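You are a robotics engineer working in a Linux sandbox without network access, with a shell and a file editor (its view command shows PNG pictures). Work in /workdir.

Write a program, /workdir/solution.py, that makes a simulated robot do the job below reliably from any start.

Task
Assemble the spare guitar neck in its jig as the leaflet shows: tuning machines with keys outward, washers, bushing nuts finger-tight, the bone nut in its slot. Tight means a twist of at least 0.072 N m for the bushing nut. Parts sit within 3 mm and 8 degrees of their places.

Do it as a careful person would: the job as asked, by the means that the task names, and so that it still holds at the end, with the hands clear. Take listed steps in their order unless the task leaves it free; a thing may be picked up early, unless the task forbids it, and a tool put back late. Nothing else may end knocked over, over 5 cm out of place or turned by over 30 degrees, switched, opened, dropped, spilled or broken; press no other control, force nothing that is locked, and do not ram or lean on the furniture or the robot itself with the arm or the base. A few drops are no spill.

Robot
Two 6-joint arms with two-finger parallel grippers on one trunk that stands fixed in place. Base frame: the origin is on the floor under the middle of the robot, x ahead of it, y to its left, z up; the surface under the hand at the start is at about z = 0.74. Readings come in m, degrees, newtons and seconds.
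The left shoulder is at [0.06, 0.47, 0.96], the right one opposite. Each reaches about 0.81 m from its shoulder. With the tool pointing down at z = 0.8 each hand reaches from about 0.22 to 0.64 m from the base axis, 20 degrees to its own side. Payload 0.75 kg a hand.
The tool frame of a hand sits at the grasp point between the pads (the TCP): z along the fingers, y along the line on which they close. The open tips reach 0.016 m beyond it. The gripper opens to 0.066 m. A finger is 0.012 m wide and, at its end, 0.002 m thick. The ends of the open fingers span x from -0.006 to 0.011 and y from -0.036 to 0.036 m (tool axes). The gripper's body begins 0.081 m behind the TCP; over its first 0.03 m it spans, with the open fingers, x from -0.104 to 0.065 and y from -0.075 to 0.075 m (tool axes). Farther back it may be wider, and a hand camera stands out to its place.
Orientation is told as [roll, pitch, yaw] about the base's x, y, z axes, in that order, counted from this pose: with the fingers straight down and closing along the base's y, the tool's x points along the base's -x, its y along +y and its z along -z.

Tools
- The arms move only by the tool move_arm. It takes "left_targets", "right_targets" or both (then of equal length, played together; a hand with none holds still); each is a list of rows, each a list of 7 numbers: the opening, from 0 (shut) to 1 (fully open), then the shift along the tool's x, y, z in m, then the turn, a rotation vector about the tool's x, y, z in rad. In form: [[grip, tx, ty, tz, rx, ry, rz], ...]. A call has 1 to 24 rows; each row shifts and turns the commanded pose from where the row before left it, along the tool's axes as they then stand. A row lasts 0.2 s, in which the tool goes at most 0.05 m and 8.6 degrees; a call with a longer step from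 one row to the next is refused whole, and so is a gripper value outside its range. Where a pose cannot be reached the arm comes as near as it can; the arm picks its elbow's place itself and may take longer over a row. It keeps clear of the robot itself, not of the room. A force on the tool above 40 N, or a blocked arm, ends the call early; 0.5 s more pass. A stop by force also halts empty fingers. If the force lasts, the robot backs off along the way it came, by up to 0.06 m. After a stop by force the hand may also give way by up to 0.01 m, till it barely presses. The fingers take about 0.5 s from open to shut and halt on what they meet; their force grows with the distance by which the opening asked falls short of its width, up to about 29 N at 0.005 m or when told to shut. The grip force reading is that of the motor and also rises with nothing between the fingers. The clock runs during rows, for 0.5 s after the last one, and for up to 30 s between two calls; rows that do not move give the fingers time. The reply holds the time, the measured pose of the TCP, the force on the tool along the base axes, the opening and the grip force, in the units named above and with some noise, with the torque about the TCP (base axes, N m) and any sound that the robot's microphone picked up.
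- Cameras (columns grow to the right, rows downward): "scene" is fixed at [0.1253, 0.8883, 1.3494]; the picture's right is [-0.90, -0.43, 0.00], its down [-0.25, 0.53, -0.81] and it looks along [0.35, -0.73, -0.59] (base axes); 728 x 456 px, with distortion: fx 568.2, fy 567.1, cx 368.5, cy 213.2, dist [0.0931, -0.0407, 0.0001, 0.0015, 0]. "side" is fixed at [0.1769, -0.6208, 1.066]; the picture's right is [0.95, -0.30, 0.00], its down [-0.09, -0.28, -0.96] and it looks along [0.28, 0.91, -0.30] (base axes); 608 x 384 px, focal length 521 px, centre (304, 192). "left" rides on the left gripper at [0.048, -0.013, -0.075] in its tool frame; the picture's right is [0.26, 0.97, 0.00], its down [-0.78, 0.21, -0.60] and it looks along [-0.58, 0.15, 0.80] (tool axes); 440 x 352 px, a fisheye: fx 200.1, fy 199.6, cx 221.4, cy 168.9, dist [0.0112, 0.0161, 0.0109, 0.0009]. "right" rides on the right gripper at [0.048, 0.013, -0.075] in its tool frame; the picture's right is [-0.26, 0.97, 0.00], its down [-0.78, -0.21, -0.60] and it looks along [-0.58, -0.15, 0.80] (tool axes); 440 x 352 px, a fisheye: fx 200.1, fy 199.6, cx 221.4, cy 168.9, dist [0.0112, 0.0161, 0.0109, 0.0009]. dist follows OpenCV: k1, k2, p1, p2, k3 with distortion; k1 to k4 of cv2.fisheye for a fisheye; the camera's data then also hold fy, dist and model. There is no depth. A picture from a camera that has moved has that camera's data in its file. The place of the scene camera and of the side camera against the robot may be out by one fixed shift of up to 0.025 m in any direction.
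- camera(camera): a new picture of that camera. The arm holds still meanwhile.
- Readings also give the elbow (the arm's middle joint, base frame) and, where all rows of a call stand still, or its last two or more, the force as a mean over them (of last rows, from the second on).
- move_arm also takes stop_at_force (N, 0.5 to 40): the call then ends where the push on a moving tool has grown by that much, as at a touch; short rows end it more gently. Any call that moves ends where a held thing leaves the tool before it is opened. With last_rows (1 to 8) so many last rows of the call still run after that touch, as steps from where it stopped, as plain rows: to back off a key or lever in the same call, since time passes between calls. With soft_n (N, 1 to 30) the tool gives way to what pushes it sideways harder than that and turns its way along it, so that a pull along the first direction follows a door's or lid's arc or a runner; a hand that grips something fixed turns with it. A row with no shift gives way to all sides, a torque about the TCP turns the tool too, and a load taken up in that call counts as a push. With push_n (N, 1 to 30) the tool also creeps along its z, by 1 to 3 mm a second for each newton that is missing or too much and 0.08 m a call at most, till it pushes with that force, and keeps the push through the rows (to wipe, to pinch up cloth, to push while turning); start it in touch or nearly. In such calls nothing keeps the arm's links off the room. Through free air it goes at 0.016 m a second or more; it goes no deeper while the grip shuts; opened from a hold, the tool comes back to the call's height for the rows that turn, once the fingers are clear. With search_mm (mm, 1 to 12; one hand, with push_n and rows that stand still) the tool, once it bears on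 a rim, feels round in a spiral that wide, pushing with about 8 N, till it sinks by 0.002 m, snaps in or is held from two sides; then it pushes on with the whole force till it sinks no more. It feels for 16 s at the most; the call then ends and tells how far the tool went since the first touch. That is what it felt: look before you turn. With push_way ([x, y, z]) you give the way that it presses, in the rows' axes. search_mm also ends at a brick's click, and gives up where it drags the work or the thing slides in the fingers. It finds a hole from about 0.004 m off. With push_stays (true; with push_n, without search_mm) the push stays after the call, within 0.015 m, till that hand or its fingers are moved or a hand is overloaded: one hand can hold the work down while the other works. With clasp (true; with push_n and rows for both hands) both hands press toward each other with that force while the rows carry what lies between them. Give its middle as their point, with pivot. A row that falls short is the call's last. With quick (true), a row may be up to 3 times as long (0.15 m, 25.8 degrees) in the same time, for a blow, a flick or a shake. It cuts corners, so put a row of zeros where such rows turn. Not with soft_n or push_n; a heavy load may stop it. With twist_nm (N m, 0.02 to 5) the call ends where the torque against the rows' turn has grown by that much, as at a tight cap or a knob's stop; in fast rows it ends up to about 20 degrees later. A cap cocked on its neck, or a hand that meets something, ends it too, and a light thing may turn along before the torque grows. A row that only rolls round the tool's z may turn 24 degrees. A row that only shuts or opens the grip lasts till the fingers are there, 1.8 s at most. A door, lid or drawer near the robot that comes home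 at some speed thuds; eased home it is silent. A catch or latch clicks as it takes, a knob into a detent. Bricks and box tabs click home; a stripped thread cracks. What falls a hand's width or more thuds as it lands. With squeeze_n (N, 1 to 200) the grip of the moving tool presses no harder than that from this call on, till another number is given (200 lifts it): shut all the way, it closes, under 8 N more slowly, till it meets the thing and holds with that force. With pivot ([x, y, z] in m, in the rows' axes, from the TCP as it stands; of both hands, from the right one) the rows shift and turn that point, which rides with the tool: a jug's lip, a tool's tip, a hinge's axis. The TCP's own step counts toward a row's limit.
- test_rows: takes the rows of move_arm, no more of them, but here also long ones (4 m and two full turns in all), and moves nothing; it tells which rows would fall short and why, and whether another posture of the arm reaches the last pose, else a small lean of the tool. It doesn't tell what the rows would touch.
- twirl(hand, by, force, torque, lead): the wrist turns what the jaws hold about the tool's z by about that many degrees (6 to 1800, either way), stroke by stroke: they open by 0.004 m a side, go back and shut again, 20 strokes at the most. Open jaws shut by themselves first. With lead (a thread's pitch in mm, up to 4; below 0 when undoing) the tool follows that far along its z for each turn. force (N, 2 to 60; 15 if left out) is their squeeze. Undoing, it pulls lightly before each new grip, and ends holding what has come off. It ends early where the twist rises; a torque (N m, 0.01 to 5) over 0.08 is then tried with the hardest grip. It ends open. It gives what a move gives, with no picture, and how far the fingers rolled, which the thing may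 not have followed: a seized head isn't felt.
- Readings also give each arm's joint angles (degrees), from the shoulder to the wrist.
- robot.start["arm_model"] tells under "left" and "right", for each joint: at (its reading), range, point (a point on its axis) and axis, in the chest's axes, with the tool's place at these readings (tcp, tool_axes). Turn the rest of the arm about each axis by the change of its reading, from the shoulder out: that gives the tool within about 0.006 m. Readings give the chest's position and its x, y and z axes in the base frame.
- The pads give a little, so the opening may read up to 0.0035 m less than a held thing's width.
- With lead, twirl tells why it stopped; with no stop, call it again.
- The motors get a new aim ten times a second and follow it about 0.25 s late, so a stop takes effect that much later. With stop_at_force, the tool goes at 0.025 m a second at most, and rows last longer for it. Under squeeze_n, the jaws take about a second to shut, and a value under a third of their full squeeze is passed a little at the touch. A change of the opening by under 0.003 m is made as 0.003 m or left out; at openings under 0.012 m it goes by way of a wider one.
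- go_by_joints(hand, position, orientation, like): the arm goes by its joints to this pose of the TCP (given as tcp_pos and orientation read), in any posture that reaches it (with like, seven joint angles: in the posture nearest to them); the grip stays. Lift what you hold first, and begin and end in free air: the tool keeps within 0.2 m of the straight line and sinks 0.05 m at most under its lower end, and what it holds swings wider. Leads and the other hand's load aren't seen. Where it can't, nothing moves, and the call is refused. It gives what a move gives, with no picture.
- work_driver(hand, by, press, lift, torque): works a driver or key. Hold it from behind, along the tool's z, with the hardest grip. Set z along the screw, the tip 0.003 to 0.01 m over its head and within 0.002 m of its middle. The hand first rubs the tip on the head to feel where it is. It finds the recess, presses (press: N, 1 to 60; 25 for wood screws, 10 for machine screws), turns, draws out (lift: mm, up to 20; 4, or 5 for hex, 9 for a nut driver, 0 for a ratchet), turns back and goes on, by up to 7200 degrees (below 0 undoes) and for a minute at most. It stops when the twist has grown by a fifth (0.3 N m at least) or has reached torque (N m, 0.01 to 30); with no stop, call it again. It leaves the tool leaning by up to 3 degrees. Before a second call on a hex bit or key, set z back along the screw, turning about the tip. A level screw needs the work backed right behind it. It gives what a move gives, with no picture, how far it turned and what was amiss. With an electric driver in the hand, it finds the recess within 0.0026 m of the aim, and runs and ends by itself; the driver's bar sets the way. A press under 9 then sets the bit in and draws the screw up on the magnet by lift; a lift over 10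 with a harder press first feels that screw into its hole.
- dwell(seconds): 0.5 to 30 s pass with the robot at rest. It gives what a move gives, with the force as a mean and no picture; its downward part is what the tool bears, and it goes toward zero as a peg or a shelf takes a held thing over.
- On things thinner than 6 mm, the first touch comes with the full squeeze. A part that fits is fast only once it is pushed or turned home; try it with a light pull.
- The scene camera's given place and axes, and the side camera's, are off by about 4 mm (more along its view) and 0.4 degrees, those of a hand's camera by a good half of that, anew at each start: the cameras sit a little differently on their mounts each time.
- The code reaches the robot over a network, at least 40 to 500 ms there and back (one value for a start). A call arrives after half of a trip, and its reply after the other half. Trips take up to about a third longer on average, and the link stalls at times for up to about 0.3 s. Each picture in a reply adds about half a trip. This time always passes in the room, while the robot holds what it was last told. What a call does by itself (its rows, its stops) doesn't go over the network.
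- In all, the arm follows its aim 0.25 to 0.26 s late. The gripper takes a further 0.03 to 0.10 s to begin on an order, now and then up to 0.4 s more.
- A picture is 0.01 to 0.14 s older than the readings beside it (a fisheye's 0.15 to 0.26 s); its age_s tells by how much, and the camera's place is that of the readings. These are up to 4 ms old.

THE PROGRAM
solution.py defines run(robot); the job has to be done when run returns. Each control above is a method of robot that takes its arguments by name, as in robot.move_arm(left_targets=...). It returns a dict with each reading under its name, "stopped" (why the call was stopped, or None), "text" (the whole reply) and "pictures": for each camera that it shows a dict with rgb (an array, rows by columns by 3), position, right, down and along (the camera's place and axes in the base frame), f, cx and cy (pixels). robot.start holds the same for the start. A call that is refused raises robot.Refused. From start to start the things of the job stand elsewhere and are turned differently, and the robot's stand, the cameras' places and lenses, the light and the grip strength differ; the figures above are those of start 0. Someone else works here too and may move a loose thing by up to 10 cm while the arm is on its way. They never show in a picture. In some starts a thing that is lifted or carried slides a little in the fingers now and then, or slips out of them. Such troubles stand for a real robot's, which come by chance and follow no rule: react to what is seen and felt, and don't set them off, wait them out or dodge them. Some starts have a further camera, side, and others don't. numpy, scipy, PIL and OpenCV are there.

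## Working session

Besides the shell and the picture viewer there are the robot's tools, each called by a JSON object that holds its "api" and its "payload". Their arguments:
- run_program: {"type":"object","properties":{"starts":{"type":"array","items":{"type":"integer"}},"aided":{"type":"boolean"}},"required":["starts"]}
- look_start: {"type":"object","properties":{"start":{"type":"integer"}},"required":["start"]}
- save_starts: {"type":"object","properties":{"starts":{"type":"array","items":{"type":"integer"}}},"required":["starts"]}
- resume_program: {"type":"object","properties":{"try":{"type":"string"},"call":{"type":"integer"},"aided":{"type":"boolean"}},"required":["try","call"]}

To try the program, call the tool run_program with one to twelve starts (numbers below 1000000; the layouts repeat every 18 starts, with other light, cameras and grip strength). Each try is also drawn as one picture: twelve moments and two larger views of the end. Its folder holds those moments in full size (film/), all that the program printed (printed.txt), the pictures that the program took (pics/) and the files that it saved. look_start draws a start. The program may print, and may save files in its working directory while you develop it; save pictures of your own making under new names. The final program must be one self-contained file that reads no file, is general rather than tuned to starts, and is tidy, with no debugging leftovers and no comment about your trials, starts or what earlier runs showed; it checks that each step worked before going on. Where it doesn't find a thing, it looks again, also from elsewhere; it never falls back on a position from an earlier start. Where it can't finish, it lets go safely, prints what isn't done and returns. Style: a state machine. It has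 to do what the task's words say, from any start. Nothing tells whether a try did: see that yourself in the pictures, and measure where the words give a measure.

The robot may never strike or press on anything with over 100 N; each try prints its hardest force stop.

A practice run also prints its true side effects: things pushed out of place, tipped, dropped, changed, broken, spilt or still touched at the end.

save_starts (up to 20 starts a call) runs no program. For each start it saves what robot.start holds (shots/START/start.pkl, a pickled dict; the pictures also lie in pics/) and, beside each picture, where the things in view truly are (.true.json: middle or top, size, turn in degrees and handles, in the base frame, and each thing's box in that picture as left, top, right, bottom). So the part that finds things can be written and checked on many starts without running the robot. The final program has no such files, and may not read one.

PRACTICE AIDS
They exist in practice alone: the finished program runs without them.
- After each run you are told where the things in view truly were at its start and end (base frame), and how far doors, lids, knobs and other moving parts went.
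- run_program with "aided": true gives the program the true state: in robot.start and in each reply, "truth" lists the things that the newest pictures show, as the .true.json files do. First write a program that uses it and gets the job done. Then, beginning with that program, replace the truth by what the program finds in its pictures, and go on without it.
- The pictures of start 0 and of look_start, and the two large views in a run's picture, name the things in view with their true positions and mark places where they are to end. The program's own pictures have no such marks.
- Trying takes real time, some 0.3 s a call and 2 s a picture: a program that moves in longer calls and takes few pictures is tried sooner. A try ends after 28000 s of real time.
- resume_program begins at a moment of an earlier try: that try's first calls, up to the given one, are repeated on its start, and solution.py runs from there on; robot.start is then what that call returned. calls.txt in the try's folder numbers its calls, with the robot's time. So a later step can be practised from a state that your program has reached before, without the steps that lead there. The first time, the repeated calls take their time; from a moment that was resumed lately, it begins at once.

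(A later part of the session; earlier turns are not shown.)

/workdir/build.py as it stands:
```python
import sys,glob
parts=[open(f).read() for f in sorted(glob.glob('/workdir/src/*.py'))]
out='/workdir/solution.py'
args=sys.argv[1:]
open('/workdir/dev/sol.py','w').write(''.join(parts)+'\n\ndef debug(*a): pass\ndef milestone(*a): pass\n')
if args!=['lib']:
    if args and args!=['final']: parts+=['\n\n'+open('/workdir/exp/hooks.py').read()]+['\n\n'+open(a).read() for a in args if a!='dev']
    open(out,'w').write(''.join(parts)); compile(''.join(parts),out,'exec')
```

```bash
cd /workdir && cat src/a_geometry.py src/b_kit.py
```

```text
"""Assemble the spare guitar neck in its jig.

Lengths are in millimetres and poses are 4 x 4 matrices. The world frame is the jig's: its origin lies on the
table under the middle of the pocket plate, y points to the heel's cradle and z up.
"""
import copy
import functools
import itertools

import cv2
import numpy as np
from scipy.optimize import linear_sum_assignment
from scipy.spatial.transform import Rotation

X, Y, Z = np.eye(3)


class Trouble(Exception):
    """A step did not work out; it may be tried again."""


class Stopped(Trouble):
    """The robot ended a move early."""


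class Missing(Trouble):
    """No part of the kind that comes next is known."""


# ---------------------------------------------------------------- poses

def shift(x=0.0, y=0.0, z=0.0):
    pose = np.eye(4)
    pose[:3, 3] = x, y, z
    return pose


def turn(axis, degrees):
    pose = np.eye(4)
    pose[:3, :3] = cv2.Rodrigues(np.radians(degrees) * np.asarray(axis, float))[0]
    return pose


def inverse(pose):
    result = np.eye(4)
    result[:3, :3] = pose[:3, :3].T
    result[:3, 3] = -pose[:3, 3] @ pose[:3, :3]
    return result


def carry(pose, points):
    return np.asarray(points, float) @ pose[:3, :3].T + pose[:3, 3]


def nudge(pose, step):
    """Shift a pose and turn it about its own origin; the six numbers are along the outer axes."""
    result = pose.copy()
    result[:3, :3] = cv2.Rodrigues(np.asarray(step[3:], float))[0] @ pose[:3, :3]
    result[:3, 3] += step[:3]
    return result


def step_between(start, end):
    """The step with which nudge takes start to end."""
    return np.r_[end[:3, 3] - start[:3, 3], Rotation.from_matrix(end[:3, :3] @ start[:3, :3].T).as_rotvec()]


def heading(pose):
    return np.degrees(np.arctan2(pose[1, 0], pose[0, 0]))


def tilt_of(pose):
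    return np.degrees(np.arccos(np.clip(pose[2, 2], -1, 1)))


def wrap(degrees, period=360.0):
    return (degrees + period / 2) % period - period / 2


def upright(x, y, z, yaw=0.0):
    return shift(x, y, z) @ turn(Z, yaw)


def pointing(yaw, lean):
    """A tool that points down and, by lean degrees, toward yaw. The fingers close across that way."""
    return turn(Z, yaw) @ turn(Y, 180 - lean)


def norm(vectors):
    return np.linalg.norm(vectors, axis=-1)


# ---------------------------------------------------------------- pictures

def sample(image, pixels, interpolation):
    flat = np.asarray(pixels, np.float32).reshape(-1, 2)
    padded = np.resize(flat, (-(-len(flat) // 512), 512, 2))
    values = cv2.remap(image, padded, None, interpolation, borderMode=cv2.BORDER_REPLICATE)
    return values.reshape(-1, 3)[:len(flat)].reshape(np.shape(pixels)[:-1] + (3,))


class Picture:
    """One picture with its lens and the pose of its camera."""

    def __init__(self, data):
        self.image = np.asarray(data['rgb'], np.float32)
        self.focal = np.array([data['f'], data.get('fy', data['f'])])
        self.centre = np.array([data['cx'], data['cy']]) - 0.5
        self.fisheye = data.get('model') == 'fisheye'
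        self.distortion = data.get('dist', [0.0] * 5)
        self.pose = shift(*1000 * np.array(data['position']))
        self.pose[:3, :3] = Rotation.from_matrix(np.array([data['right'], data['down'], data['along']]).T).as_matrix()
        rows, columns = np.indices(self.image.shape[:2])
        self.clear = np.hypot(columns - self.centre[0], rows - self.centre[1]) < (
            1.11 * self.focal[0] if self.fisheye else np.inf)
        self.gain = self._gain()

    @property
    def eye(self):
        return self.pose[:3, 3]

    def _gain(self):
        """Logarithm of the exposure and colour cast, read off the pale table."""
        pixels = self.image[::3, ::3].reshape(-1, 3)
        logs = np.log(pixels + 8)
        warmth, light = logs[:, 0] - logs[:, 2], logs.mean(1)
        pale = (light > np.percentile(light, 60)) & (warmth > -0.1) & (warmth < 0.42) & (pixels.max(1) < 250)
        if pale.sum() < 100:
            return np.zeros(3)
        pale &= (warmth >= np.percentile(warmth[pale], 30)) & (light >= np.percentile(light[pale], 30))
        return np.median(logs[pale], 0) - COLOURS['table']

    def _bend(self, angle):
        k, square = self.distortion, angle * angle
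        return 1 + square * (k[0] + square * (k[1] + square * (k[2] + square * k[3])))

    def project(self, points, pose=None):
        pose = self.pose if pose is None else pose
        local = (np.asarray(points, float) - pose[:3, 3]) @ pose[:3, :3]
        if self.fisheye:
            radius = norm(local[..., :2]) + 1e-9
            angle = np.arctan2(radius, local[..., 2])
            return local[..., :2] * (angle * self._bend(angle) / radius)[..., None] * self.focal + self.centre
        flat = np.clip(local[..., :2] / np.maximum(local[..., 2:], 1e-6), -1, 1)
        square = (flat * flat).sum(-1, keepdims=True)
        return flat * (1 + square * (self.distortion[0] + square * self.distortion[1])) * self.focal + self.centre

    def rays(self, pixels):
        """Directions of sight through pixels of a hand's camera."""
        flat = (np.asarray(pixels, float) - self.centre) / self.focal
        radius = norm(flat) + 1e-9
        angle = radius
        for _ in range(5):
            angle = radius / self._bend(np.minimum(angle, 1.5))
        local = np.concatenate([flat * (np.sin(angle) / radius)[..., None], np.cos(angle)[..., None]], -1)
        return local @ self.pose[:3, :3].T

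    def on_level(self, pixels, height):
        rays = self.rays(pixels)
        return self.eye + rays * ((height - self.eye[2]) / rays[..., 2:])

    def read(self, pixels):
        """Colours at pixels, in an array of their shape."""
        return np.maximum(sample(self.image, pixels, cv2.INTER_CUBIC), 0)

    def _tensor(self):
        logs = cv2.GaussianBlur(np.log(self.image + 30), (0, 0), 0.6)
        logs = cv2.resize(logs, None, fx=2, fy=2, interpolation=cv2.INTER_CUBIC)
        right, down = (cv2.Sobel(logs, -1, *order, scale=0.25) for order in ((1, 0), (0, 1)))
        return np.stack([(right * right).mean(2), (right * down).mean(2), (down * down).mean(2)], -1)

    def clutter(self):
        """How strongly edges run in all directions near each pixel, as they do on a small part."""
        tensor = cv2.GaussianBlur(cv2.resize(self._tensor, None, fx=0.5, fy=0.5, interpolation=cv2.INTER_AREA), (0, 0), 3)
        right, both, down = tensor.transpose(2, 0, 1)
        return np.sqrt(np.maximum((right + down) / 2 - np.hypot((right - down) / 2, both), 0))

    def view_of(self, points):
        """How well the picture shows these points: the nearer and the steeper, the better."""
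        rays = self.eye - points
        return self.shows(self.project(points)) * (rays[..., 2] / norm(rays)) ** 6 * (200 / norm(rays)) ** 2

    def edges(self, pixels):
        """Products of the slopes of brightness at pixels: right by right, right by down and down by down."""
        return sample(self._tensor, 2 * pixels + 0.5, cv2.INTER_LINEAR)

    def balance(self, colours):
        """Logarithms of colours, freed from exposure and cast."""
        return np.log(colours + 8) - self.gain

    def shows(self, pixels, border=3):
        height, width = self.clear.shape
        columns, rows = np.rint(pixels[..., 0]).astype(int), np.rint(pixels[..., 1]).astype(int)
        inside = (columns >= border) & (columns < width - border) & (rows >= border) & (rows < height - border)
        return inside & self.clear[np.clip(rows, 0, height - 1), np.clip(columns, 0, width - 1)]

    def gradient(self, points, normals, pose=None):
        """How far the image of each point goes along its normal for a step of one mm along x, y and z."""
        pixels = self.project(points, pose)
        return np.stack([((self.project(points + 0.01 * axis, pose) - pixels) * normals).sum(-1) * 100
                         for axis in (X, Y, Z)], -1)


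def colour_distance(logs, expected):
    """Squared distance of balanced colours, which forgives shade more than hue."""
    difference = logs - expected
    shade = difference.mean(-1)
    return ((difference - shade[..., None]) ** 2).sum(-1) / 0.16 ** 2 + (shade / 0.55) ** 2


def summit(values, index):
    """Where, between the samples, the peak near index lies in each row of values."""
    rows = np.arange(len(index))
    before, peak, after = values[rows, index - 1], values[rows, index], values[rows, index + 1]
    return index + np.clip(0.5 * (before - after) / np.minimum(before - 2 * peak + after, -1e-6), -1, 1)


# ---------------------------------------------------------------- the kit's shapes

COLOURS = {name: np.log(np.array(rgb) + 8.0) for name, rgb in dict(
    table=(215, 205, 180), jig=(135, 90, 60), board=(180, 120, 65), plate=(58, 84, 138), maple=(238, 192, 118),
    rosewood=(78, 52, 46), felt=(36, 92, 52), hole=(60, 52, 48), plank=(125, 85, 45)).items()}

POSTS = [(x, y) for x in (23.0, -23.0) for y in (40.0, 0.0, -40.0)]
PLATE_TOP, POCKET_FLOOR, POCKET_HALF = 22.0, 19.4, 10.3
BOARD_TOP, PEG_SHOULDER, PEDESTAL = 7.7, 16.0, 15.3
REST_TOP = 22.0
HEAD_THICKNESS = 12.8
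NECK_SEATED = shift(z=31.0)
SLOT, SLOT_FLOOR, LIP_TOP, FRETBOARD_TOP = (95.0, 100.3), 18.0, 21.2, 23.5


def pocket_pose(post):
    return upright(*post, POCKET_FLOOR, 0 if post[0] > 0 else 180)


def rectangle(x0, x1, y0, y1):
    return np.array([[x0, y0], [x1, y0], [x1, y1], [x0, y1]], float)


def circle(radius, count=12):
    angles = np.arange(count) * 2 * np.pi / count
    return radius * np.c_[np.cos(angles), np.sin(angles)]


class Prism:
    """An upright convex prism; a pit is one that is cut into the top of its host."""

    def __init__(self, outline, bottom, top, material=None, edges='', host=None):
        self.outline, self.bottom, self.top = np.asarray(outline, float), bottom, top
        self.material, self.host = material, host
        sides = np.roll(self.outline, -1, 0) - self.outline
        walls = np.c_[sides[:, 1], -sides[:, 0], np.zeros(len(sides))] / norm(sides)[:, None]
        self.normals = np.r_[[Z, -Z], walls]
        self.levels = np.r_[top, -bottom, (walls[:, :2] * self.outline).sum(1)]
        self.upper, self.lower = (np.c_[self.outline, np.full(len(sides), level)] for level in (top, bottom))
        pairs = {'t': (self.upper, np.roll(self.upper, -1, 0)), 'b': (self.lower, np.roll(self.lower, -1, 0)),
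                 'v': (self.lower, self.upper)}
        self.edges = [edge for kind in edges for edge in zip(*pairs[kind])]

    def crossing(self, eye, rays):
        """Distance and face at which each ray enters, and the same where it leaves."""
        slope = rays @ self.normals.T
        distance = (self.levels - self.normals @ eye) / np.where(np.abs(slope) < 1e-12, 1e-12, slope)
        entries, exits = np.where(slope < 0, distance, -np.inf), np.where(slope >= 0, distance, np.inf)
        return entries.max(1), entries.argmax(1), exits.min(1), exits.argmin(1)


class Body:
    """A rigid thing made of prisms, with points strewn along the edges by which it is tracked.

    Its details count only as obstacles.
    """

    def __init__(self, prisms, details=()):
        self.prisms, self.pose = prisms, np.eye(4)
        self.solids = [prism for prism in prisms if prism.host is None] + list(details)
        self.corners = np.concatenate([np.r_[prism.lower, prism.upper] for prism in self.solids])
        points, ways = [np.zeros((0, 3))], [np.zeros((0, 3))]
        for start, end in (edge for prism in prisms for edge in prism.edges):
            count = int(np.ceil(norm(end - start)))
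            points.append(start + (end - start) * (np.arange(count)[:, None] + 0.5) / count)
            ways.append(np.tile((end - start) / count, (count, 1)))
        self.points, self.ways = np.concatenate(points), np.concatenate(ways)


def make_jig():
    plate = Prism(rectangle(-40, 40, -62, 62), 10, PLATE_TOP, 'plate', 'tbv')
    pocket = rectangle(-POCKET_HALF, POCKET_HALF, -POCKET_HALF, POCKET_HALF)
    return Body([Prism(rectangle(-42, 42, -79.8, 582.2), 0, 10, 'jig', 'tbv'), plate,
                 Prism(rectangle(-40, 40, 511, 560.5), 10, 29.4, 'felt', 'tbv'),
                 Prism(rectangle(-40, -32.7, 511, 560.5), 29.4, 42.6, 'jig', 'tbv'),
                 Prism(rectangle(32.7, 40, 511, 560.5), 29.4, 42.6, 'jig', 'tbv')]
                + [Prism(pocket + post, POCKET_FLOOR, PLATE_TOP, 'plate', 'tb', plate) for post in POSTS])


def make_board():
    """The parts board with its brass pins, its stepped pegs and the bone nut's pedestal."""
    rows = np.arange(-75, 106, 36)
    return Body([Prism(rectangle(-40, 40, -145, 145), 0, BOARD_TOP, 'board', 'tbv')],
                [Prism(circle(radius, 8) + (x, y), BOARD_TOP, top) for y in rows
                 for x, radius, top in ((-20, 2.3, 16), (20, 5.5, PEG_SHOULDER), (20, 3.3, 21))]
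                + [Prism(rectangle(-9, 9, -118, -108), BOARD_TOP, 15)])


def make_neck():
    """The neck's origin lies under the headstock, in the middle of its six holes."""
    half = [(25.5, -83.4), (38.2, -66.2), (38.8, -15), (37.3, 57.8), (21.8, 89.8)]
    head = Prism([(0, -90.2)] + half + [(-x, y) for x, y in half[::-1]], 0, HEAD_THICKNESS, 'maple', 'tb')
    fretboard = [(21, SLOT[1]), (27.7, 570.7), (-27.7, 570.7), (-21, SLOT[1])]
    shaft = [(21, 89.8)] + fretboard[1:3] + [(-21, 89.8)]
    return Body([head, Prism(fretboard, SLOT_FLOOR, FRETBOARD_TOP, 'rosewood', 't'), Prism(shaft, 6, SLOT_FLOOR, 'maple'),
                 Prism(rectangle(-21, 21, 91.5, SLOT[0]), SLOT_FLOOR, LIP_TOP, 'rosewood')])


def make_rest():
    return Body([Prism(rectangle(-33, 33, 60, 87), 0, REST_TOP, 'felt'),
                 Prism(rectangle(-33, 33, 510, 540), 0, REST_TOP, 'felt'),
                 Prism(rectangle(-21, 21, 85, 515), 0, 6, 'plank')])


def clearance(points, room, bodies):
    """How much more room than they need the points have from the bodies, up to 10 mm."""
    least = 10.0
    for body in bodies:
        local = carry(inverse(body.pose), points)
        low, high = local.min(0) - 16, local.max(0) + 16
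        for prism in body.solids:
            if (prism.upper.max(0) > low).all() and (prism.lower.min(0) < high).all():
                least = min(least, ((local @ prism.normals.T - prism.levels).max(1) - room).min())
    return least


def trace(bodies, eye, rays):
    """Number of the face that each ray meets (0 for the table), its colour and its distance."""
    distance = np.where(rays[:, 2] < -1e-3, eye[2] / np.maximum(-rays[:, 2], 1e-3), np.inf)
    face, colour = np.zeros(len(rays), int), np.tile(COLOURS['table'], (len(rays), 1))
    numbers = {}
    for body in bodies:
        local_eye, local_rays = carry(inverse(body.pose), eye), rays @ body.pose[:3, :3]
        for prism in body.prisms:
            numbers[prism] = number = 32 * (len(numbers) + 1)
            if prism.host is None:
                near, entry, far, _ = prism.crossing(local_eye, local_rays)
                met = (near < far) & (near > 0) & (near < distance)
                distance[met], face[met] = near[met], number + entry[met]
                colour[met] = COLOURS[prism.material] - 0.45 * (entry[met, None] > 0)
            else:
                over = np.flatnonzero(face == numbers[prism.host])
                near, entry, far, way_out = prism.crossing(local_eye, local_rays[over])
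                met = (near < far) & (entry == 0)
                face[over[met]] = number + way_out[met] * (prism.material != 'hole')
                colour[over[met]] = COLOURS[prism.material] - 0.2 - 0.6 * (way_out[met, None] > 1)
    return face, colour, distance


def visible_edges(picture, bodies, spacing=5.0, room=3.0):
    """Points on the bodies' edges that the picture should show well, with the colours on either side."""
    points = np.concatenate([carry(body.pose, body.points) for body in bodies])
    ways = np.concatenate([body.ways @ body.pose[:3, :3].T for body in bodies])
    owner = np.concatenate([np.full(len(body.points), index) for index, body in enumerate(bodies)])
    pixels = picture.project(points)
    along = picture.project(points + ways) - pixels
    length = norm(along) + 1e-9
    chosen = np.diff(np.floor(np.cumsum(np.minimum(length, spacing)) / spacing), prepend=-1) > 0
    chosen &= picture.shows(pixels, 5)
    points, owner, pixels = points[chosen], owner[chosen], pixels[chosen]
    normals = along[chosen, ::-1] / length[chosen, None] * [-1, 1]
    across = np.array([-room, -room / 2, -0.15, 0.15, room / 2, room])
    rays = picture.rays(pixels[:, None] + across[:, None] * normals[:, None]).reshape(-1, 3)
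    face, colour, distance = trace(bodies, picture.eye, rays)
    face, colour, distance = face.reshape(-1, 6), colour.reshape(-1, 6, 3), distance.reshape(-1, 6)
    good = (face[:, :3] == face[:, 2:3]).all(1) & (face[:, 3:] == face[:, 3:4]).all(1) & (face[:, 2] != face[:, 3])
    good &= np.abs(colour[:, 1] - colour[:, 4]).max(1) > 0.1
    good &= np.abs(distance[:, 2:4].min(1) - norm(points - picture.eye)) < 5
    return points[good], owner[good], pixels[good], normals[good], colour[good, 1], colour[good, 4]


def match_edges(picture, pixels, normals, before, after, reach):
    """How far along its normal each edge is found, and how much that is to be trusted."""
    across = np.arange(-reach - 3, reach + 3.01, 0.5)
    line = pixels[:, None] + across[:, None] * normals[:, None]
    sideways = 1.5 * (normals[:, ::-1] * [1, -1])[:, None]
    profile = (picture.read(line - sideways) + picture.read(line) + picture.read(line + sideways)) / 3
    logs = picture.balance(profile)

    def mean(values, offsets):
        return sum(values[:, 6 + offset:len(across) - 6 + offset] for offset in offsets) / len(offsets)

    first, second = mean(logs, (-5, -4, -3)), mean(logs, (3, 4, 5))
    likeness = np.exp(-0.25 * (colour_distance(first, before[:, None]) + colour_distance(second, after[:, None])))
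    change = (after - before)[:, None]
    likeness *= np.clip(((second - first) * change).sum(2) / (change ** 2).sum(2) / 0.6, 0, 1)
    way = np.exp(after) - np.exp(before)
    slope = ((mean(profile, (1, 2)) - mean(profile, (-2, -1))) * (way / norm(way)[:, None])[:, None]).sum(2)
    inner, places = slope[:, 1:-1], across[7:-7]
    peaks = (inner > slope[:, :-2]) & (inner >= slope[:, 2:]) & (inner > 4)
    score = peaks * likeness[:, 1:-1] * np.sqrt(np.maximum(inner, 0)) * np.exp(-0.5 * (places / (0.8 * reach)) ** 2)
    best, rows = score.argmax(1) + 1, np.arange(len(pixels))
    trust = np.minimum(1, 2 * likeness[rows, best]) * np.clip(slope[rows, best] / 25, 0.1, 1)
    trust *= (score.max(1) > 0) & (likeness[rows, best] > 0.12)
    return across[6] + 0.5 * summit(slope, best), trust


def align(picture, bodies, covariance):
    """Move the camera and the bodies, whose steps have this covariance, till their edges lie on the picture's.

    Returns the steps, the information that the picture gave on them and the share of each body's edges that fit.
    """
    starts = [picture.pose] + [body.pose for body in bodies]
    prior = np.linalg.inv(covariance + 1e-12 * np.eye(len(covariance)))
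    steps, reach, rounds = np.zeros(len(prior)), None, 0
    while rounds < 2:
        points, owner, pixels, normals, before, after = visible_edges(picture, bodies)
        if len(points) < 12:
            return steps, 0 * prior, [(0, 0)] * len(bodies)
        slope = picture.gradient(points, normals)
        jacobian = np.hstack([-slope, -np.cross(points - picture.eye, slope)]
                             + [np.c_[slope, np.cross(points - body.pose[:3, 3], slope)] * (owner == index)[:, None]
                                for index, body in enumerate(bodies)])
        spread = np.percentile(np.sqrt(((jacobian @ covariance) * jacobian).sum(1)), 90)
        reach = np.clip(round(3 * spread), 3, 30) if reach is None else max(round(0.6 * reach), 3)
        rounds += reach == 3
        found, trust = match_edges(picture, pixels, normals, before, after, reach)
        change = np.zeros(len(prior))
        for scale in np.geomspace(reach, max(0.5, reach / 6), 8):
            weights = trust / (1 + ((found - jacobian @ change) / scale) ** 2) ** 2 / scale ** 2
            information = jacobian.T @ (jacobian * weights[:, None])
            change = np.linalg.solve(information + prior, jacobian.T @ (weights * found) - prior @ steps)
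        steps = steps + change
        for index, thing in enumerate([picture] + bodies):
            thing.pose = nudge(starts[index], steps[6 * index:6 * index + 6])
    fits = (trust > 0) & (np.abs(found - jacobian @ change) < 0.8)
    return steps, information, [(fits[owner == index].sum(), (owner == index).sum()) for index in range(len(bodies))]


def likeness_map(pictures, points, material):
    """How much the pictures show a material's colour at these points."""
    sums, weights = 0.3 * 0.02, 0.02
    for picture in pictures:
        pixels = picture.project(points)
        weight = picture.view_of(points) if picture.fisheye else picture.shows(pixels)
        sums = sums + weight * np.exp(-0.25 * colour_distance(picture.balance(picture.read(pixels)), COLOURS[material]))
        weights = weights + weight
    return (sums / weights).astype(np.float32)


def table_grid(area, cell):
    return np.stack(np.meshgrid(np.arange(area[0], area[1], cell), np.arange(area[2], area[3], cell), [0.0],
                                indexing='ij'), -1)[:, :, 0]


def search_body(pictures, body, level, area, yaws, taken=(), cell=4.0):
    """Slide and turn the colours of a body's top faces over the pictures, past the places that other bodies take.

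    Returns the score and the pose of the best place.
    """
    grid = table_grid(area, cell)
    solids = sorted((prism for prism in body.prisms if prism.host is None and prism.edges), key=lambda prism: prism.top)
    free = surface(grid, taken) == 0
    layers = [likeness_map(pictures, grid, 'table')]
    layers += [likeness_map(pictures, grid + (level + prism.top) * Z, prism.material) * free for prism in solids]
    corners = np.concatenate([prism.upper for prism in solids])
    middle = (corners.min(0) + corners.max(0)) / 2 * [1, 1, 0]

    def best_place(yaw):
        pose = turn(Z, yaw) @ shift(*-middle)
        half = np.ceil(np.abs(carry(pose, corners)[:, :2]).max(0) / cell).astype(int) + 4
        labels = np.zeros(2 * half + 1, np.uint8)
        for index, prism in enumerate(solids):
            outline = np.rint(16 * (carry(pose, prism.upper)[:, :2] / cell + half)[:, ::-1]).astype(np.int32)
            cv2.fillConvexPoly(labels, outline, index + 1, shift=4)
        masks = [(labels == 0) & (cv2.dilate(labels, np.ones((7, 7))) > 0)]
        masks += [labels == index + 1 for index in range(len(solids))]
        shares, score = np.sqrt([mask.sum() for mask in masks]), 1.0
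        for layer, mask, share in zip(layers, masks, shares):
            mean = cv2.filter2D(layer, -1, mask.astype(np.float32) / max(share ** 2, 1), borderType=cv2.BORDER_CONSTANT)
            score = score * (np.maximum(mean, 0) + 0.02) ** (share / shares.sum())
        return float(score.max()), shift(*grid[np.unravel_index(score.argmax(), score.shape)] + level * Z) @ pose

    rough = max(map(best_place, yaws), key=lambda entry: entry[0])
    return max(map(best_place, heading(rough[1]) + np.arange(-3, 3.1, 0.5)), key=lambda entry: entry[0])


def surface(points, bodies):
    """Height of the bodies' tops, or of the table, under these points."""
    heights = np.zeros(np.shape(points)[:-1])
    for body in bodies:
        local = carry(inverse(body.pose), points)
        for prism in body.prisms:
            if prism.host is None:
                inside = (local @ prism.normals[2:].T - prism.levels[2:]).max(-1) < 0
                heights = np.maximum(heights, inside * (body.pose[2, 3] + prism.top))
    return heights
```

```bash
cd /workdir && python3 build.py dev && wc -l solution.py && cat src/c_hand.py
```

```text
2591 solution.py


# ---------------------------------------------------------------- the arms' and hands' build

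SIDES = {'left': -1, 'right': 1}
UPPER_ARM, FOREARM, HAND_LENGTH = np.array([60.0, 0.0, 300.0]), 300.0, 199.5
JOINT_RANGE = np.radians([(-170, 170), (-100, 68), (20, 155), (-80, 80), (17, 118), (-164, 164)])
FULL_OPENING = 66.0
TIP_Z, TIP_X = 15.8, (-1.5, 8.3)
TIP, TIP_CORNERS = np.array([np.mean(TIP_X), 0.0, TIP_Z]), [(x, 0.0, TIP_Z) for x in TIP_X]
HAND_CORNERS = np.array([(-104, 0, -81), (65, 0, -81), (0, -75, -81), (0, 75, -81), (0, 0, 0)], float)
DOWN = pointing(0, 0)


def shoulder(side):
    return np.array([60.0, -470.0 * SIDES[side], 960.0])


def links(side, joints):
    """Poses of the six links in the base frame, each with its origin on its joint's axis."""
    angles = np.degrees(joints)
    frames = [shift(*shoulder(side)) @ turn(Z, angles[0])]
    for offset, axis, angle in zip((0 * Z, UPPER_ARM, FOREARM * Z, 0 * Z, 0 * Z), (Y, Y, Z, Y, Z), angles[1:]):
        frames.append(frames[-1] @ shift(*offset) @ turn(axis, angle))
    return frames


def forward(side, joints):
    return links(side, joints)[-1] @ shift(z=HAND_LENGTH)


def backward(side, pose):
    """Joint angles for a tool pose in the base frame, with the arm stretched out where it is too far."""
    wrist = pose[:3, 3] - HAND_LENGTH * pose[:3, 2] - shoulder(side)
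    upper, crook = norm(UPPER_ARM), np.arctan2(UPPER_ARM[0], UPPER_ARM[2])
    bend = np.arccos(np.clip((wrist @ wrist - upper ** 2 - FOREARM ** 2) / (2 * upper * FOREARM), -1, 1))
    swing = np.arctan2(wrist[1], wrist[0])
    lift = np.arctan2(norm(wrist[:2]), wrist[2]) - np.arctan2(FOREARM * np.sin(bend), upper + FOREARM * np.cos(bend))
    rest = (turn(Z, np.degrees(swing)) @ turn(Y, np.degrees(lift + bend)))[:3, :3].T @ pose[:3, :3]
    return np.array([swing, lift - crook, bend + crook, np.arctan2(rest[1, 2], rest[0, 2]),
                     np.arccos(np.clip(rest[2, 2], -1, 1)), np.arctan2(rest[2, 1], -rest[2, 0])])


def weight_torques(side, joints, load):
    """What the arm's own weight and a load in kg put on each joint, in N m."""
    frames = links(side, joints)
    masses = [(1, 0.8, 0.65 * UPPER_ARM), (2, 0.75, 0.55 * FOREARM * Z), (5, 0.9, np.array([-10.0, 0, 80])),
              (5, load, HAND_LENGTH * Z)]
    torques = np.zeros(6)
    for link, mass, centre in masses:
        place = carry(frames[link], centre)
        for joint in range(1, link + 1):
            lever, axis = place - frames[joint][:3, 3], frames[joint][:3, 2 if joint in (3, 5) else 1]
            torques[joint] += 9.81e-3 * mass * (lever[0] * axis[1] - lever[1] * axis[0])
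    return torques


def finger_point(sign, opening, depth, front, outer):
    """A point on one of a finger's four long edges, depth behind its tip, in tool axes."""
    depth = np.asarray(depth, float)
    x = TIP_X[1] + 0.197 * depth if front else TIP_X[0] - 0.36 * depth
    y = opening / 2 + (2 + 0.44 * depth if outer else 0.1 * depth)
    return np.stack([x, sign * y, TIP_Z - depth], -1)


def finger_outline(opening):
    """Points along the fingers' outline as the hand's own camera sees it, and directions that keep the finger on the right."""
    points, ways = [], []
    share = np.linspace(0.12, 0.88, 12)[:, None]
    for sign in (-1, 1):
        for start, end in ((finger_point(sign, opening, 0, True, False), finger_point(sign, opening, 0, False, False)),
                           finger_point(sign, opening, (0, 45), False, False),
                           finger_point(sign, opening, (22, 0), True, True)):
            points.append(start + (end - start) * share)
            ways.append(np.tile(sign * (start - end) / norm(end - start), (len(share), 1)))
    return np.concatenate(points), np.concatenate(ways)


def hide_fingers(picture, tool, opening):
    """Mark the part of a hand's picture that its own fingers cover."""
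    covered = np.zeros(picture.clear.shape, np.uint8)
    for sign in (-1, 1):
        wedge = np.concatenate([finger_point(sign, opening, np.linspace(0, 100, 12), front, outer)
                                for front in (True, False) for outer in (True, False)])
        knuckle = [(x, sign * (opening / 2 + y), z) for x, z in ((20, -32), (24, -40), (24, -90)) for y in (4, 18, 30)]
        for points in (wedge[wedge[:, 2] > -35], wedge[wedge[:, 2] < -25], knuckle):
            pixels = np.rint(picture.project(carry(tool, points))).astype(np.int32)
            cv2.fillConvexPoly(covered, cv2.convexHull(pixels), 1)
    picture.clear &= cv2.dilate(covered, np.ones((5, 5))) == 0


@functools.lru_cache(64)
def hand_points(side, opening):
    """Points on the outside of the hand, in tool axes, and the room that each needs."""
    depths = np.r_[0:16:2, 16:100:5]
    points = [finger_point(sign, opening, depths, front, outer) * share
              + finger_point(sign, opening, depths, not front, outer) * (1 - share)
              for sign in (-1, 1) for outer in (True, False) for front, share in ((True, 1), (True, 0.5), (False, 1))]
    lens = 13 * SIDES[side]
    for x, y, z in (((20, 30), (-opening / 2 - 32, opening / 2 + 32), (-60, -30)), ((-25, 25), (-75, 75), (-125, -81)),
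                    ((-104, -55), (-24, 24), (-125, -81)), ((33, 65), (lens - 17, lens + 17), (-105, -70))):
        ticks = [np.linspace(low, high, int((high - low) / 9) + 2) for low, high in (x, y, z)]
        box = np.stack(np.meshgrid(*ticks), -1).reshape(-1, 3)
        points.append(box[((box == box.min(0)) | (box == box.max(0))).any(1)])
    points = np.concatenate(points)
    return points, np.clip((TIP_Z - points[:, 2]) / 12, 0, 6)


# ---------------------------------------------------------------- where the hands truly are

class Calibration:
    """Kalman filter for the errors of both arms and for the poses of the things that are tracked.

    Each arm has offsets and sag at its joints, a shifted base, a shifted camera and a small local error, which
    fades as the arm goes away from where it last took a picture.
    """

    OFFSET, SAG, BASE, MOUNT, LOCAL = (slice(6 * index, 6 * index + 6) for index in range(5))
    SPREAD = np.r_[np.radians([0.4, 0.7, 0.7, 1.2, 2.5, 3.5]), np.radians([1e-3, 0.05, 0.1, 0.5, 0.5, 0.5]),
                   6, 3, 3, np.radians([0.3, 0.3, 0.3]), 2.5, 2.5, 2.5, np.radians([0.25, 0.25, 0.25]),
                   0.35, 0.35, 0.35, np.radians([0.09, 0.09, 0.09])]

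    def __init__(self, start, bodies):
        self.bodies, self.base = bodies, shift(z=-740)
        self.errors = {side: np.zeros(30) for side in SIDES}
        self.rows = {'left': slice(0, 30), 'right': slice(30, 60)}
        self.last_look = {side: np.zeros(6) for side in SIDES}
        self.loads = {side: 0.0 for side in SIDES}
        self.mounts = {side: inverse(read_pose(start, side)) @ Picture(start['pictures'][side]).pose for side in SIDES}
        self.covariance = np.diag(np.r_[self.SPREAD, self.SPREAD, np.zeros(6 * len(bodies))] ** 2)

    def set_origin(self, origin):
        """Make a roughly known pose the origin of the world."""
        self.base = inverse(origin) @ self.base
        for axis, spread in ((0, 30), (1, 30), (2, 5), (5, np.radians(5))):
            common = np.zeros(len(self.covariance))
            for side in SIDES:
                step = spread * np.eye(6)[axis]
                common[self.rows[side]][self.BASE] = step + np.r_[np.cross(step[3:], self._root(side)[:3, 3]), 0, 0, 0]
            self.covariance += np.outer(common, common)

    def loosen(self, body, spread):
        """Forget what was learnt of a body's pose; it is now known to this spread in mm and degrees."""
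        rows = 60 + 6 * self.bodies.index(body) + np.arange(6)
        self.covariance[rows], self.covariance[:, rows] = 0, 0
        self.covariance[rows, rows] = np.r_[spread[:3], np.radians(spread[3:])] ** 2

    def shoulder(self, side):
        return self._root(side)[:3, 3] + self.errors[side][self.BASE][:3]

    def _root(self, side):
        return self.base @ shift(*shoulder(side))

    def _stand(self, side, errors):
        return nudge(self._root(side), errors[self.BASE]) @ shift(*-shoulder(side))

    def to_base(self, side):
        return inverse(self._stand(side, self.errors[side]))

    def torques(self, side, joints):
        return weight_torques(side, joints, self.loads[side])

    def _fading(self, side, joints):
        return np.exp(-norm(joints - self.last_look[side]) / 0.6)

    def tool(self, side, joints, errors=None, torques=None):
        """True pose of the tool when the joints read thus."""
        errors = self.errors[side] if errors is None else errors
        torques = self.torques(side, joints) if torques is None else torques
        true_joints = joints + errors[self.OFFSET] + errors[self.SAG] * torques
        return nudge(self._stand(side, errors) @ forward(side, true_joints),
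                     errors[self.LOCAL] * self._fading(side, joints))

    def joints(self, side, pose, exact=True):
        """What the joints read when the tool truly has this pose."""
        errors, to_base = self.errors[side], self.to_base(side)
        joints = backward(side, to_base @ pose) - errors[self.OFFSET]
        if exact:
            sag = errors[self.SAG] * self.torques(side, joints)
            local = errors[self.LOCAL] * self._fading(side, joints - sag)
            joints = backward(side, to_base @ nudge(pose, -local)) - errors[self.OFFSET] - sag
        return joints

    def mount(self, side, errors=None):
        return nudge(self.mounts[side], (self.errors[side] if errors is None else errors)[self.MOUNT])

    def camera(self, side, joints, errors=None, torques=None):
        return self.tool(side, joints, errors, torques) @ self.mount(side, errors)

    def _camera_jacobian(self, side, joints):
        torques = self.torques(side, joints)
        now = self.camera(side, joints, None, torques)
        jacobian = np.zeros((6, len(self.covariance)))
        for index, step in enumerate(np.diag(1e-3 * self.SPREAD)):
            moved = self.camera(side, joints, self.errors[side] + step, torques)
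            jacobian[:, self.rows[side].start + index] = step_between(now, moved) / step[index]
        return jacobian

    def _correct(self, change):
        for side in SIDES:
            self.errors[side] = self.errors[side] + change[self.rows[side]]

    def _sharpen(self, jacobian, information):
        across = self.covariance @ jacobian.T
        gain = np.linalg.solve(np.eye(len(jacobian)) + information @ jacobian @ across, information)
        self.covariance = self.covariance - across @ gain @ across.T
        self.covariance = (self.covariance + self.covariance.T) / 2

    def _arrive(self, side, joints):
        """Let the local error fade on the way to a new picture."""
        rows = np.arange(len(self.covariance))[self.rows[side]][self.LOCAL]
        fading = 0.97 * self._fading(side, joints)
        self.errors[side][self.LOCAL] *= fading
        self.covariance[rows] *= fading
        self.covariance[:, rows] *= fading
        self.covariance[rows, rows] += (1 - fading ** 2) * self.SPREAD[self.LOCAL] ** 2
        self.last_look[side] = joints

    def absorb_points(self, picture, points, pixels, spread):
        """Learn from points of the world that a hand's picture shows at these pixels."""
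        side, joints = picture.side, picture.joints
        self._arrive(side, joints)
        camera = self._camera_jacobian(side, joints)
        picture.pose = self.camera(side, joints)
        slopes = np.concatenate([picture.gradient(points, axis) for axis in np.eye(2)])
        levers = np.tile(points - picture.eye, (2, 1))
        jacobian = -np.c_[slopes, np.cross(levers, slopes)] @ camera
        self._sharpen(jacobian, np.eye(len(jacobian)) / spread ** 2)
        self._correct(self.covariance @ jacobian.T @ (pixels - picture.project(points)).T.ravel() / spread ** 2)
        picture.pose = self.camera(side, joints)

    def absorb_edges(self, picture, bodies):
        """Learn from the edges of these bodies in a hand's picture. Returns how many fit and were due, by body."""
        side, joints = picture.side, picture.joints
        self._arrive(side, joints)
        identity = np.eye(len(self.covariance))
        jacobian = np.concatenate([self._camera_jacobian(side, joints)]
                                  + [identity[60 + 6 * self.bodies.index(body):][:6] for body in bodies])
        covariance = jacobian @ self.covariance @ jacobian.T + 1e-12 * np.eye(len(jacobian))
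        picture.pose, starts = self.camera(side, joints), [body.pose for body in bodies]
        steps, information, fits = align(picture, bodies, covariance)
        fitting, due = np.sum(fits, 0)
        if fitting < max(25, 0.35 * due):
            for body, start in zip(bodies, starts):
                body.pose = start
            picture.pose = self.camera(side, joints)
            return {}
        gain = self.covariance @ jacobian.T @ np.linalg.inv(covariance)
        self._correct(gain @ steps)
        for _ in range(2):
            self._correct(gain[:, :6] @ step_between(self.camera(side, joints), picture.pose))
        self._sharpen(jacobian, information / 4)
        return dict(zip(bodies, fits))

    def absorb_fingers(self, side, views):
        """Learn how the camera sits against the fingers from pictures of them."""
        mount, prior = self.mount(side), np.diag(self.SPREAD[self.MOUNT] ** -2.0)
        steps = np.zeros(6)
        for reach in (12, 8, 5, 3, 2, 2):
            pose, rows, found = nudge(mount, steps), [], []
            for picture in views:
                points, ways = finger_outline(picture.opening)
                pixels = picture.project(points, pose)
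                along = picture.project(points + 0.1 * ways, pose) - pixels
                normals = along[:, ::-1] * [-1, 1] / norm(along)[:, None]
                across = np.arange(-reach - 1, reach + 1.01, 0.25)
                light = picture.read(pixels[:, None] + across[:, None] * normals[:, None]).mean(2)
                slope = (light[:, :-6] - light[:, 6:]) * (light[:, 6:] < 110)
                best = slope[:, 1:-1].argmax(1) + 1
                sharp = slope.max(1) > 30
                gradient = picture.gradient(points, normals, pose)
                rows.append(-np.c_[gradient, np.cross(points - pose[:3, 3], gradient)][sharp])
                found.append((across[3] + 0.25 * summit(slope, best))[sharp])
            rows, found, change = np.concatenate(rows), np.concatenate(found), np.zeros(6)
            for scale in np.geomspace(reach, reach / 5, 6):
                weights = 1 / (1 + ((found - rows @ change) / scale) ** 2) ** 2 / scale ** 2
                information = rows.T @ (rows * weights[:, None])
                change = np.linalg.solve(information + prior, rows.T @ (weights * found) - prior @ steps)
            steps = steps + change
        if (np.abs(found - rows @ change) < 0.5).sum() < 25 * len(views):
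            return False
        jacobian = np.eye(len(self.covariance))[self.rows[side]][self.MOUNT]
        across = self.covariance @ jacobian.T
        self._correct(across @ np.linalg.solve(jacobian @ across, steps))
        self._sharpen(jacobian, information / (2 * len(views)))
        return True


def read_pose(reply, side):
    pose = shift(*1000 * np.array(reply[side + '_tcp_pos']))
    pose[:3, :3] = Rotation.from_euler('xyz', reply[side + '_orientation'], degrees=True).as_matrix() @ DOWN[:3, :3]
    return pose
```

```bash
cd /workdir && cat src/d_arm.py
```

```text
# ---------------------------------------------------------------- moving an arm

SAFE_HEIGHT, APPROACH = 80.0, 15.0
SHORTEST_REACH, LONGEST_REACH = 140.0, 597.0
GAZE = np.array([-0.2, 0.0, 0.98])
ROW_SHIFT, ROW_TURN = 42.0, np.radians(7.8)


class Friction:
    """How far each joint comes to rest from its command, by its load and the way it last went; learnt as it goes."""

    def __init__(self):
        self.terms = np.radians([(0, 0, -0.28, 0), (0, 0.14, -0.28, -0.058), (0, 0.14, -0.3, -0.058),
                                 (0, 0.7, -0.2, 0), (0, 0.7, -0.22, 0), (0, 0.7, -0.35, 0)])
        spreads = np.radians([(0.1, 0, 0.1, 0)] + [(0.2, 0.02, 0.15, 0.015)] * 2 + [(0.1, 0.3, 0.1, 0.1)] * 3)
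        self.covariance = np.array([np.diag(spread ** 2) for spread in spreads])

    @staticmethod
    def _features(torques, ways):
        return np.c_[np.ones(6), torques, ways, ways * np.abs(torques)]

    def lag(self, torques, ways):
        return (self.terms * self._features(torques, ways)).sum(1)

    def learn(self, torques, ways, lag, moved):
        surprise = np.clip(lag - self.lag(torques, ways), -0.006, 0.006)
        for joint, features in enumerate(self._features(torques, ways)):
            if moved[joint]:
                covariance = self.covariance[joint] + np.diag(np.radians([0.02, 0, 0.01, 0]) ** 2)
                gain = covariance @ features / (features @ covariance @ features + np.radians(0.08) ** 2)
                self.terms[joint] += gain * surprise[joint]
                self.covariance[joint] = covariance - np.outer(gain, features @ covariance)


class Arm:
    """One arm, moved by the true pose of its tool in the world.

    While it has a load, held is that load's pose in the hand and width what the fingers read when they took it.
    """

    SLACK = np.radians([0.02, 0.02, 0.04, 0.12, 0.1, 0.2])
    RAMP = np.radians([0.3, 0.3, 0.5, 0.6, 0.6, 1.0])

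    def __init__(self, robot, side, calibration):
        self.robot, self.side, self.calibration = robot, side, calibration
        self.friction, self.ways = Friction(), np.zeros(6)
        self.command, self.grip = read_pose(robot.start, side), 1.0
        self.load, self.held, self.width, self.calls = None, np.eye(4), 0.0, 0
        self._note(robot.start)

    def _note(self, reply):
        self.reply = reply
        self.aimed = self.joints = backward(self.side, read_pose(reply, self.side))
        self.opening = 1000 * reply[self.side + '_gripper_width']

    @property
    def pose(self):
        return self.calibration.tool(self.side, self.joints)

    @property
    def load_pose(self):
        return self.pose @ self.held

    def holds(self):
        return self.load is not None and abs(self.opening - self.width) < 2.5

    def reaches(self, pose):
        if self.stretch(pose) > LONGEST_REACH:
            return False
        corners = carry(self.calibration.to_base(self.side) @ pose, HAND_CORNERS) - shoulder(self.side)
        in_stand = (corners @ (1, 0, 0.6) < 43) & (corners[:, 2] < -92)
        if in_stand.any() or norm(corners[:, :2]).min() < SHORTEST_REACH:
            return False
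        joints = self.calibration.joints(self.side, pose, exact=False)
        return bool((joints > JOINT_RANGE[:, 0]).all() and (joints < JOINT_RANGE[:, 1]).all())

    def stretch(self, pose):
        """Distance from the shoulder to the wrist."""
        return norm(pose[:3, 3] - HAND_LENGTH * pose[:3, 2] - self.calibration.shoulder(self.side))

    def bearing(self, point):
        """Direction from the shoulder to a point, seen from above."""
        way = np.asarray(point)[:2] - self.calibration.shoulder(self.side)[:2]
        return np.degrees(np.arctan2(way[1], way[0]))

    def least_lean(self, poses_for):
        """The smallest lean of the tool with which it reaches all the poses that poses_for gives for that lean."""
        return next((lean for lean in range(0, 46, 2) if all(map(self.reaches, poses_for(lean)))), np.inf)

    def within_reach(self, pose):
        """The pose, drawn toward the shoulder as far as the arm's length asks."""
        excess = max(self.stretch(pose) - LONGEST_REACH, 0.0)
        way = pose[:3, 3] - HAND_LENGTH * pose[:3, 2] - self.calibration.shoulder(self.side)
        return shift(*-1.05 * excess * way[:2] / norm(way[:2])) @ pose

    def rows_to(self, commands, opening=None):
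        """Rows that take the command through these joint angles, split where a step is too long."""
        self.grip = self.grip if opening is None else opening / FULL_OPENING
        rows = []
        for joints in commands:
            start, goal = backward(self.side, self.command), forward(self.side, joints)
            step = step_between(self.command, goal)
            count = int(max(norm(step[:3]) / ROW_SHIFT, norm(step[3:]) / ROW_TURN)) + 1
            for index in range(1, count + 1):
                pose = goal if index == count else forward(self.side, start + (joints - start) * index / count)
                step = step_between(np.eye(4), inverse(self.command) @ pose)
                rows.append([self.grip, *map(float, step[:3] / 1000), *map(float, step[3:])])
                self.command = pose
        return rows

    def still(self, count):
        return [[self.grip, 0.0, 0.0, 0.0, 0.0, 0.0, 0.0]] * count

    def send(self, rows, **options):
        for first in range(0, len(rows), 24):
            self.calls += 1
            self._note(self.robot.move_arm(**{self.side + '_targets': rows[first:first + 24]}, **options))
            if self.reply['stopped']:
                reason = self.reply['stopped']
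                self.stay()
                raise Stopped(reason)

    def stay(self):
        """Command the arm to remain where it is, without pressing on anything."""
        self.ways = np.zeros(6)
        lag = self.friction.lag(self.calibration.torques(self.side, self.joints), self.ways)
        try:
            self.anchor(forward(self.side, self.joints - lag))
        except self.robot.Refused:
            self.command = read_pose(self.reply, self.side)

    def anchor(self, command):
        """Give the robot the command in absolute terms, so that both sides agree on it."""
        angles = Rotation.from_matrix(command[:3, :3] @ DOWN[:3, :3].T).as_euler('xyz', degrees=True)
        self._note(self.robot.go_by_joints(hand=self.side, position=[float(value) for value in command[:3, 3] / 1000],
                                           orientation=[float(angle) for angle in angles],
                                           like=self.reply[self.side + '_joint angles']))
        self.command, self.calls = command, 0

    def commands_for(self, path, onward=False):
        """Commands under which the joints, with their sag and friction, read as on this path.

        On an onward move, joints that keep their direction also keep the lag that they have.
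        """
        held, commands = self.aimed, []
        rest = held - backward(self.side, self.command) - self.friction.lag(self.calibration.torques(self.side, held), self.ways)
        for joints in path:
            change = joints - held
            steady = (change * self.ways > 0) & (onward | (rest == 0))
            moving = steady | (np.abs(change) > self.SLACK)
            self.ways = np.where(moving, np.sign(change), self.ways)
            held, rest = np.where(moving, joints, held), np.where(moving & ~steady, 0.0, rest)
            commands.append(held - self.friction.lag(self.calibration.torques(self.side, held), self.ways) - rest)
        return commands

    def follow(self, path, opening=None, free=True, pause=1, lead=0, **options):
        """Take the joints along a path, lead rows after the fingers. A move through free air teaches the friction."""
        before, rows = self.joints, self.rows_to(self.commands_for(path), opening)
        self.send(self.still(lead) + rows + self.still(pause), **options)
        if free:
            self._learn(before)
        else:
            self.aimed = path[-1]

    def _learn(self, before):
        self.friction.learn(self.calibration.torques(self.side, self.joints), self.ways,
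                            self.joints - backward(self.side, self.command),
                            (self.joints - before) * self.ways > 3 * self.SLACK)

    def line(self, start, end, pace=30.0):
        """Joint angles along a straight line between two poses, pace mm apart at the most."""
        step = step_between(start, end)
        count = int(max(norm(step[:3]) / pace, norm(step[3:]) / np.radians(pace / 4.5))) + 1
        return [self.calibration.joints(self.side, self.within_reach(nudge(start, step * index / count)))
                for index in range(1, count + 1)]

    def eased(self, path):
        """The path with a slow end, which makes the joints come to rest alike each time."""
        change = path[-1] - (path[-2] if len(path) > 1 else self.aimed)
        ramp = np.clip(change, -self.RAMP, self.RAMP)
        return path[:-1] + [path[-1] - ramp * share for share in (1, 2 / 3, 1 / 3, 0)]

    def slide(self, pose, opening=None, pace=30.0):
        self.follow(self.eased(self.line(self.calibration.tool(self.side, self.aimed), pose, pace)), opening)

    def work(self, poses, opening=None, pace=4.0, **options):
        """Aim the tool along poses while it touches something; the soft joints press by what it falls short."""
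        starts = [self.calibration.tool(self.side, self.aimed)] + poses[:-1]
        path = [joints for start, end in zip(starts, poses) for joints in self.line(start, end, pace)]
        self.follow(path, opening, False, **options)

    def sink(self, pose, pace=2.0):
        """Go on slowly, straight down from a landing."""
        path = self.line(shift(z=(self.pose - pose)[2, 3]) @ pose, pose, pace)
        self.send(self.rows_to(self.commands_for(path, onward=True)) + self.still(1))

    def standoff(self, pose, height=APPROACH, point=TIP):
        """A pose above this one, turned about a point of the tool so that every joint has to move on the way down.

        Joints that have just moved some way come to rest most alike.
        """
        centre = carry(pose, point)
        axis = carry(turn(Z, self.bearing(centre)), (1, -1, 1))
        return shift(*centre + height * Z) @ turn(axis, 0.2 * height) @ shift(*-centre) @ pose

    def glide(self, pose, free=True):
        """A short move, which the robot makes in one smooth sweep."""
        before, commands = self.joints, self.commands_for([self.calibration.joints(self.side, pose)])
        try:
            self.anchor(forward(self.side, commands[0]))
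            self.send(self.still(1))
        except self.robot.Refused:
            self.send(self.rows_to(commands) + self.still(1))
        if free:
            self._learn(before)

    def approach(self, pose, point=TIP):
        """Come to rest just above a pose, with every joint already on its way there."""
        if self.stretch(pose) > LONGEST_REACH + 6:
            raise Trouble(f'the {self.side} arm does not reach that far')
        first = self.standoff(pose, APPROACH, point)
        if norm(step_between(self.pose, first) * [1, 1, 1, 200, 200, 200]) > 5:
            self.glide(first)
        self.glide(self.standoff(pose, APPROACH / 2, point))

    def land(self, pose, tolerance=0.7, press=0.0, tries=4):
        """Come down on a pose from above, anew till the readings put the fingertips within tolerance.

        With press, the tool aims that much deeper, so as to be sure to touch what lies there.
        """
        aim = shift(z=-press) @ pose
        for attempt in range(tries):
            self.approach(aim)
            self.glide(aim, free=False)
            miss = carry(self.pose, TIP) - carry(pose, TIP)
            if norm([miss[0], miss[1], 0.5 * (miss[2] - np.clip(miss[2], -press, 0))]) < tolerance * (1 + attempt / 4):
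                break
            aim = shift(*-0.4 * np.clip(miss, -2, 2) * [1, 1, not press and miss[2] < 2]) @ aim
        return miss

    def aloft(self, pose):
        """The pose, raised till the hand and its load pass over everything on the table."""
        lowest = carry(pose, hand_points(self.side, self.opening)[0])[:, 2].min()
        if self.load is not None:
            lowest = min(lowest, carry(pose @ self.held, self.load.corners)[:, 2].min())
        return self.within_reach(shift(z=max(SAFE_HEIGHT - lowest, 0.0)) @ pose)

    def travel(self, pose, opening=None, pace=36.0):
        """Go up, across at a safe height and down to a pose."""
        if self.calls > 12 and norm(self.aloft(self.pose)[:3, 3] - self.pose[:3, 3]) < 1:
            self.anchor(self.command)
        start, end = self.aloft(self.pose), self.aloft(pose)
        path = self.line(self.pose, start, pace) if start[2, 3] > self.pose[2, 3] + 1 else []
        first, last = (self.calibration.joints(self.side, each) for each in (start, end))
        count = int(max(norm(end[:3, 3] - start[:3, 3]) / pace, np.abs(last - first).max() / np.radians(pace / 5))) + 1
        for index in range(1, count + 1):
            between = self.calibration.tool(self.side, first + (last - first) * index / count)
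            path.append(self.calibration.joints(self.side, self.aloft(between)))
        if end[2, 3] > pose[2, 3] + 1:
            path += self.line(end, pose, pace * 0.6)
        self.follow(self.eased(path), opening)

    def bear(self, mass):
        """From now on the hand carries this mass in kg."""
        self.calibration.loads[self.side] = mass
        self.ways = np.zeros(6)

    def vantage(self, point, distance, yaw):
        """A pose from which the camera sees a point between the fingers, as steeply and as near that yaw as it can."""
        turned = wrap(self.bearing(point) - yaw)
        for _, share, lean in sorted((abs(lean + 8) + 0.4 * abs(share * turned), share, lean)
                                     for share in (0, 0.5, 1) for lean in range(-24, 49, 4)):
            tool = pointing(yaw + share * turned, lean)
            pose = shift(*point - carry(tool, self.calibration.mount(self.side)[:3, 3] + distance * GAZE)) @ tool
            if self.reaches(pose) and self.aloft(pose)[2, 3] < pose[2, 3] + 15:
                return self.aloft(pose)
        return None

    def watch(self, point, distance, yaw, opening=FULL_OPENING):
        """Take the camera to see a point; tells whether it could."""
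        pose = self.vantage(np.asarray(point, float), distance, yaw)
        if pose is not None:
            self.travel(pose, opening)
        return pose is not None

    def set_opening(self, opening, **options):
        self.grip = opening / FULL_OPENING
        self.send(self.still(3), **options)

    def picture(self):
        picture = Picture(self.robot.camera(camera=self.side)['pictures'][self.side])
        picture.side, picture.joints, picture.opening = self.side, self.joints, self.opening
        picture.pose = self.calibration.camera(self.side, self.joints)
        hide_fingers(picture, self.pose, self.opening)
        return picture
```

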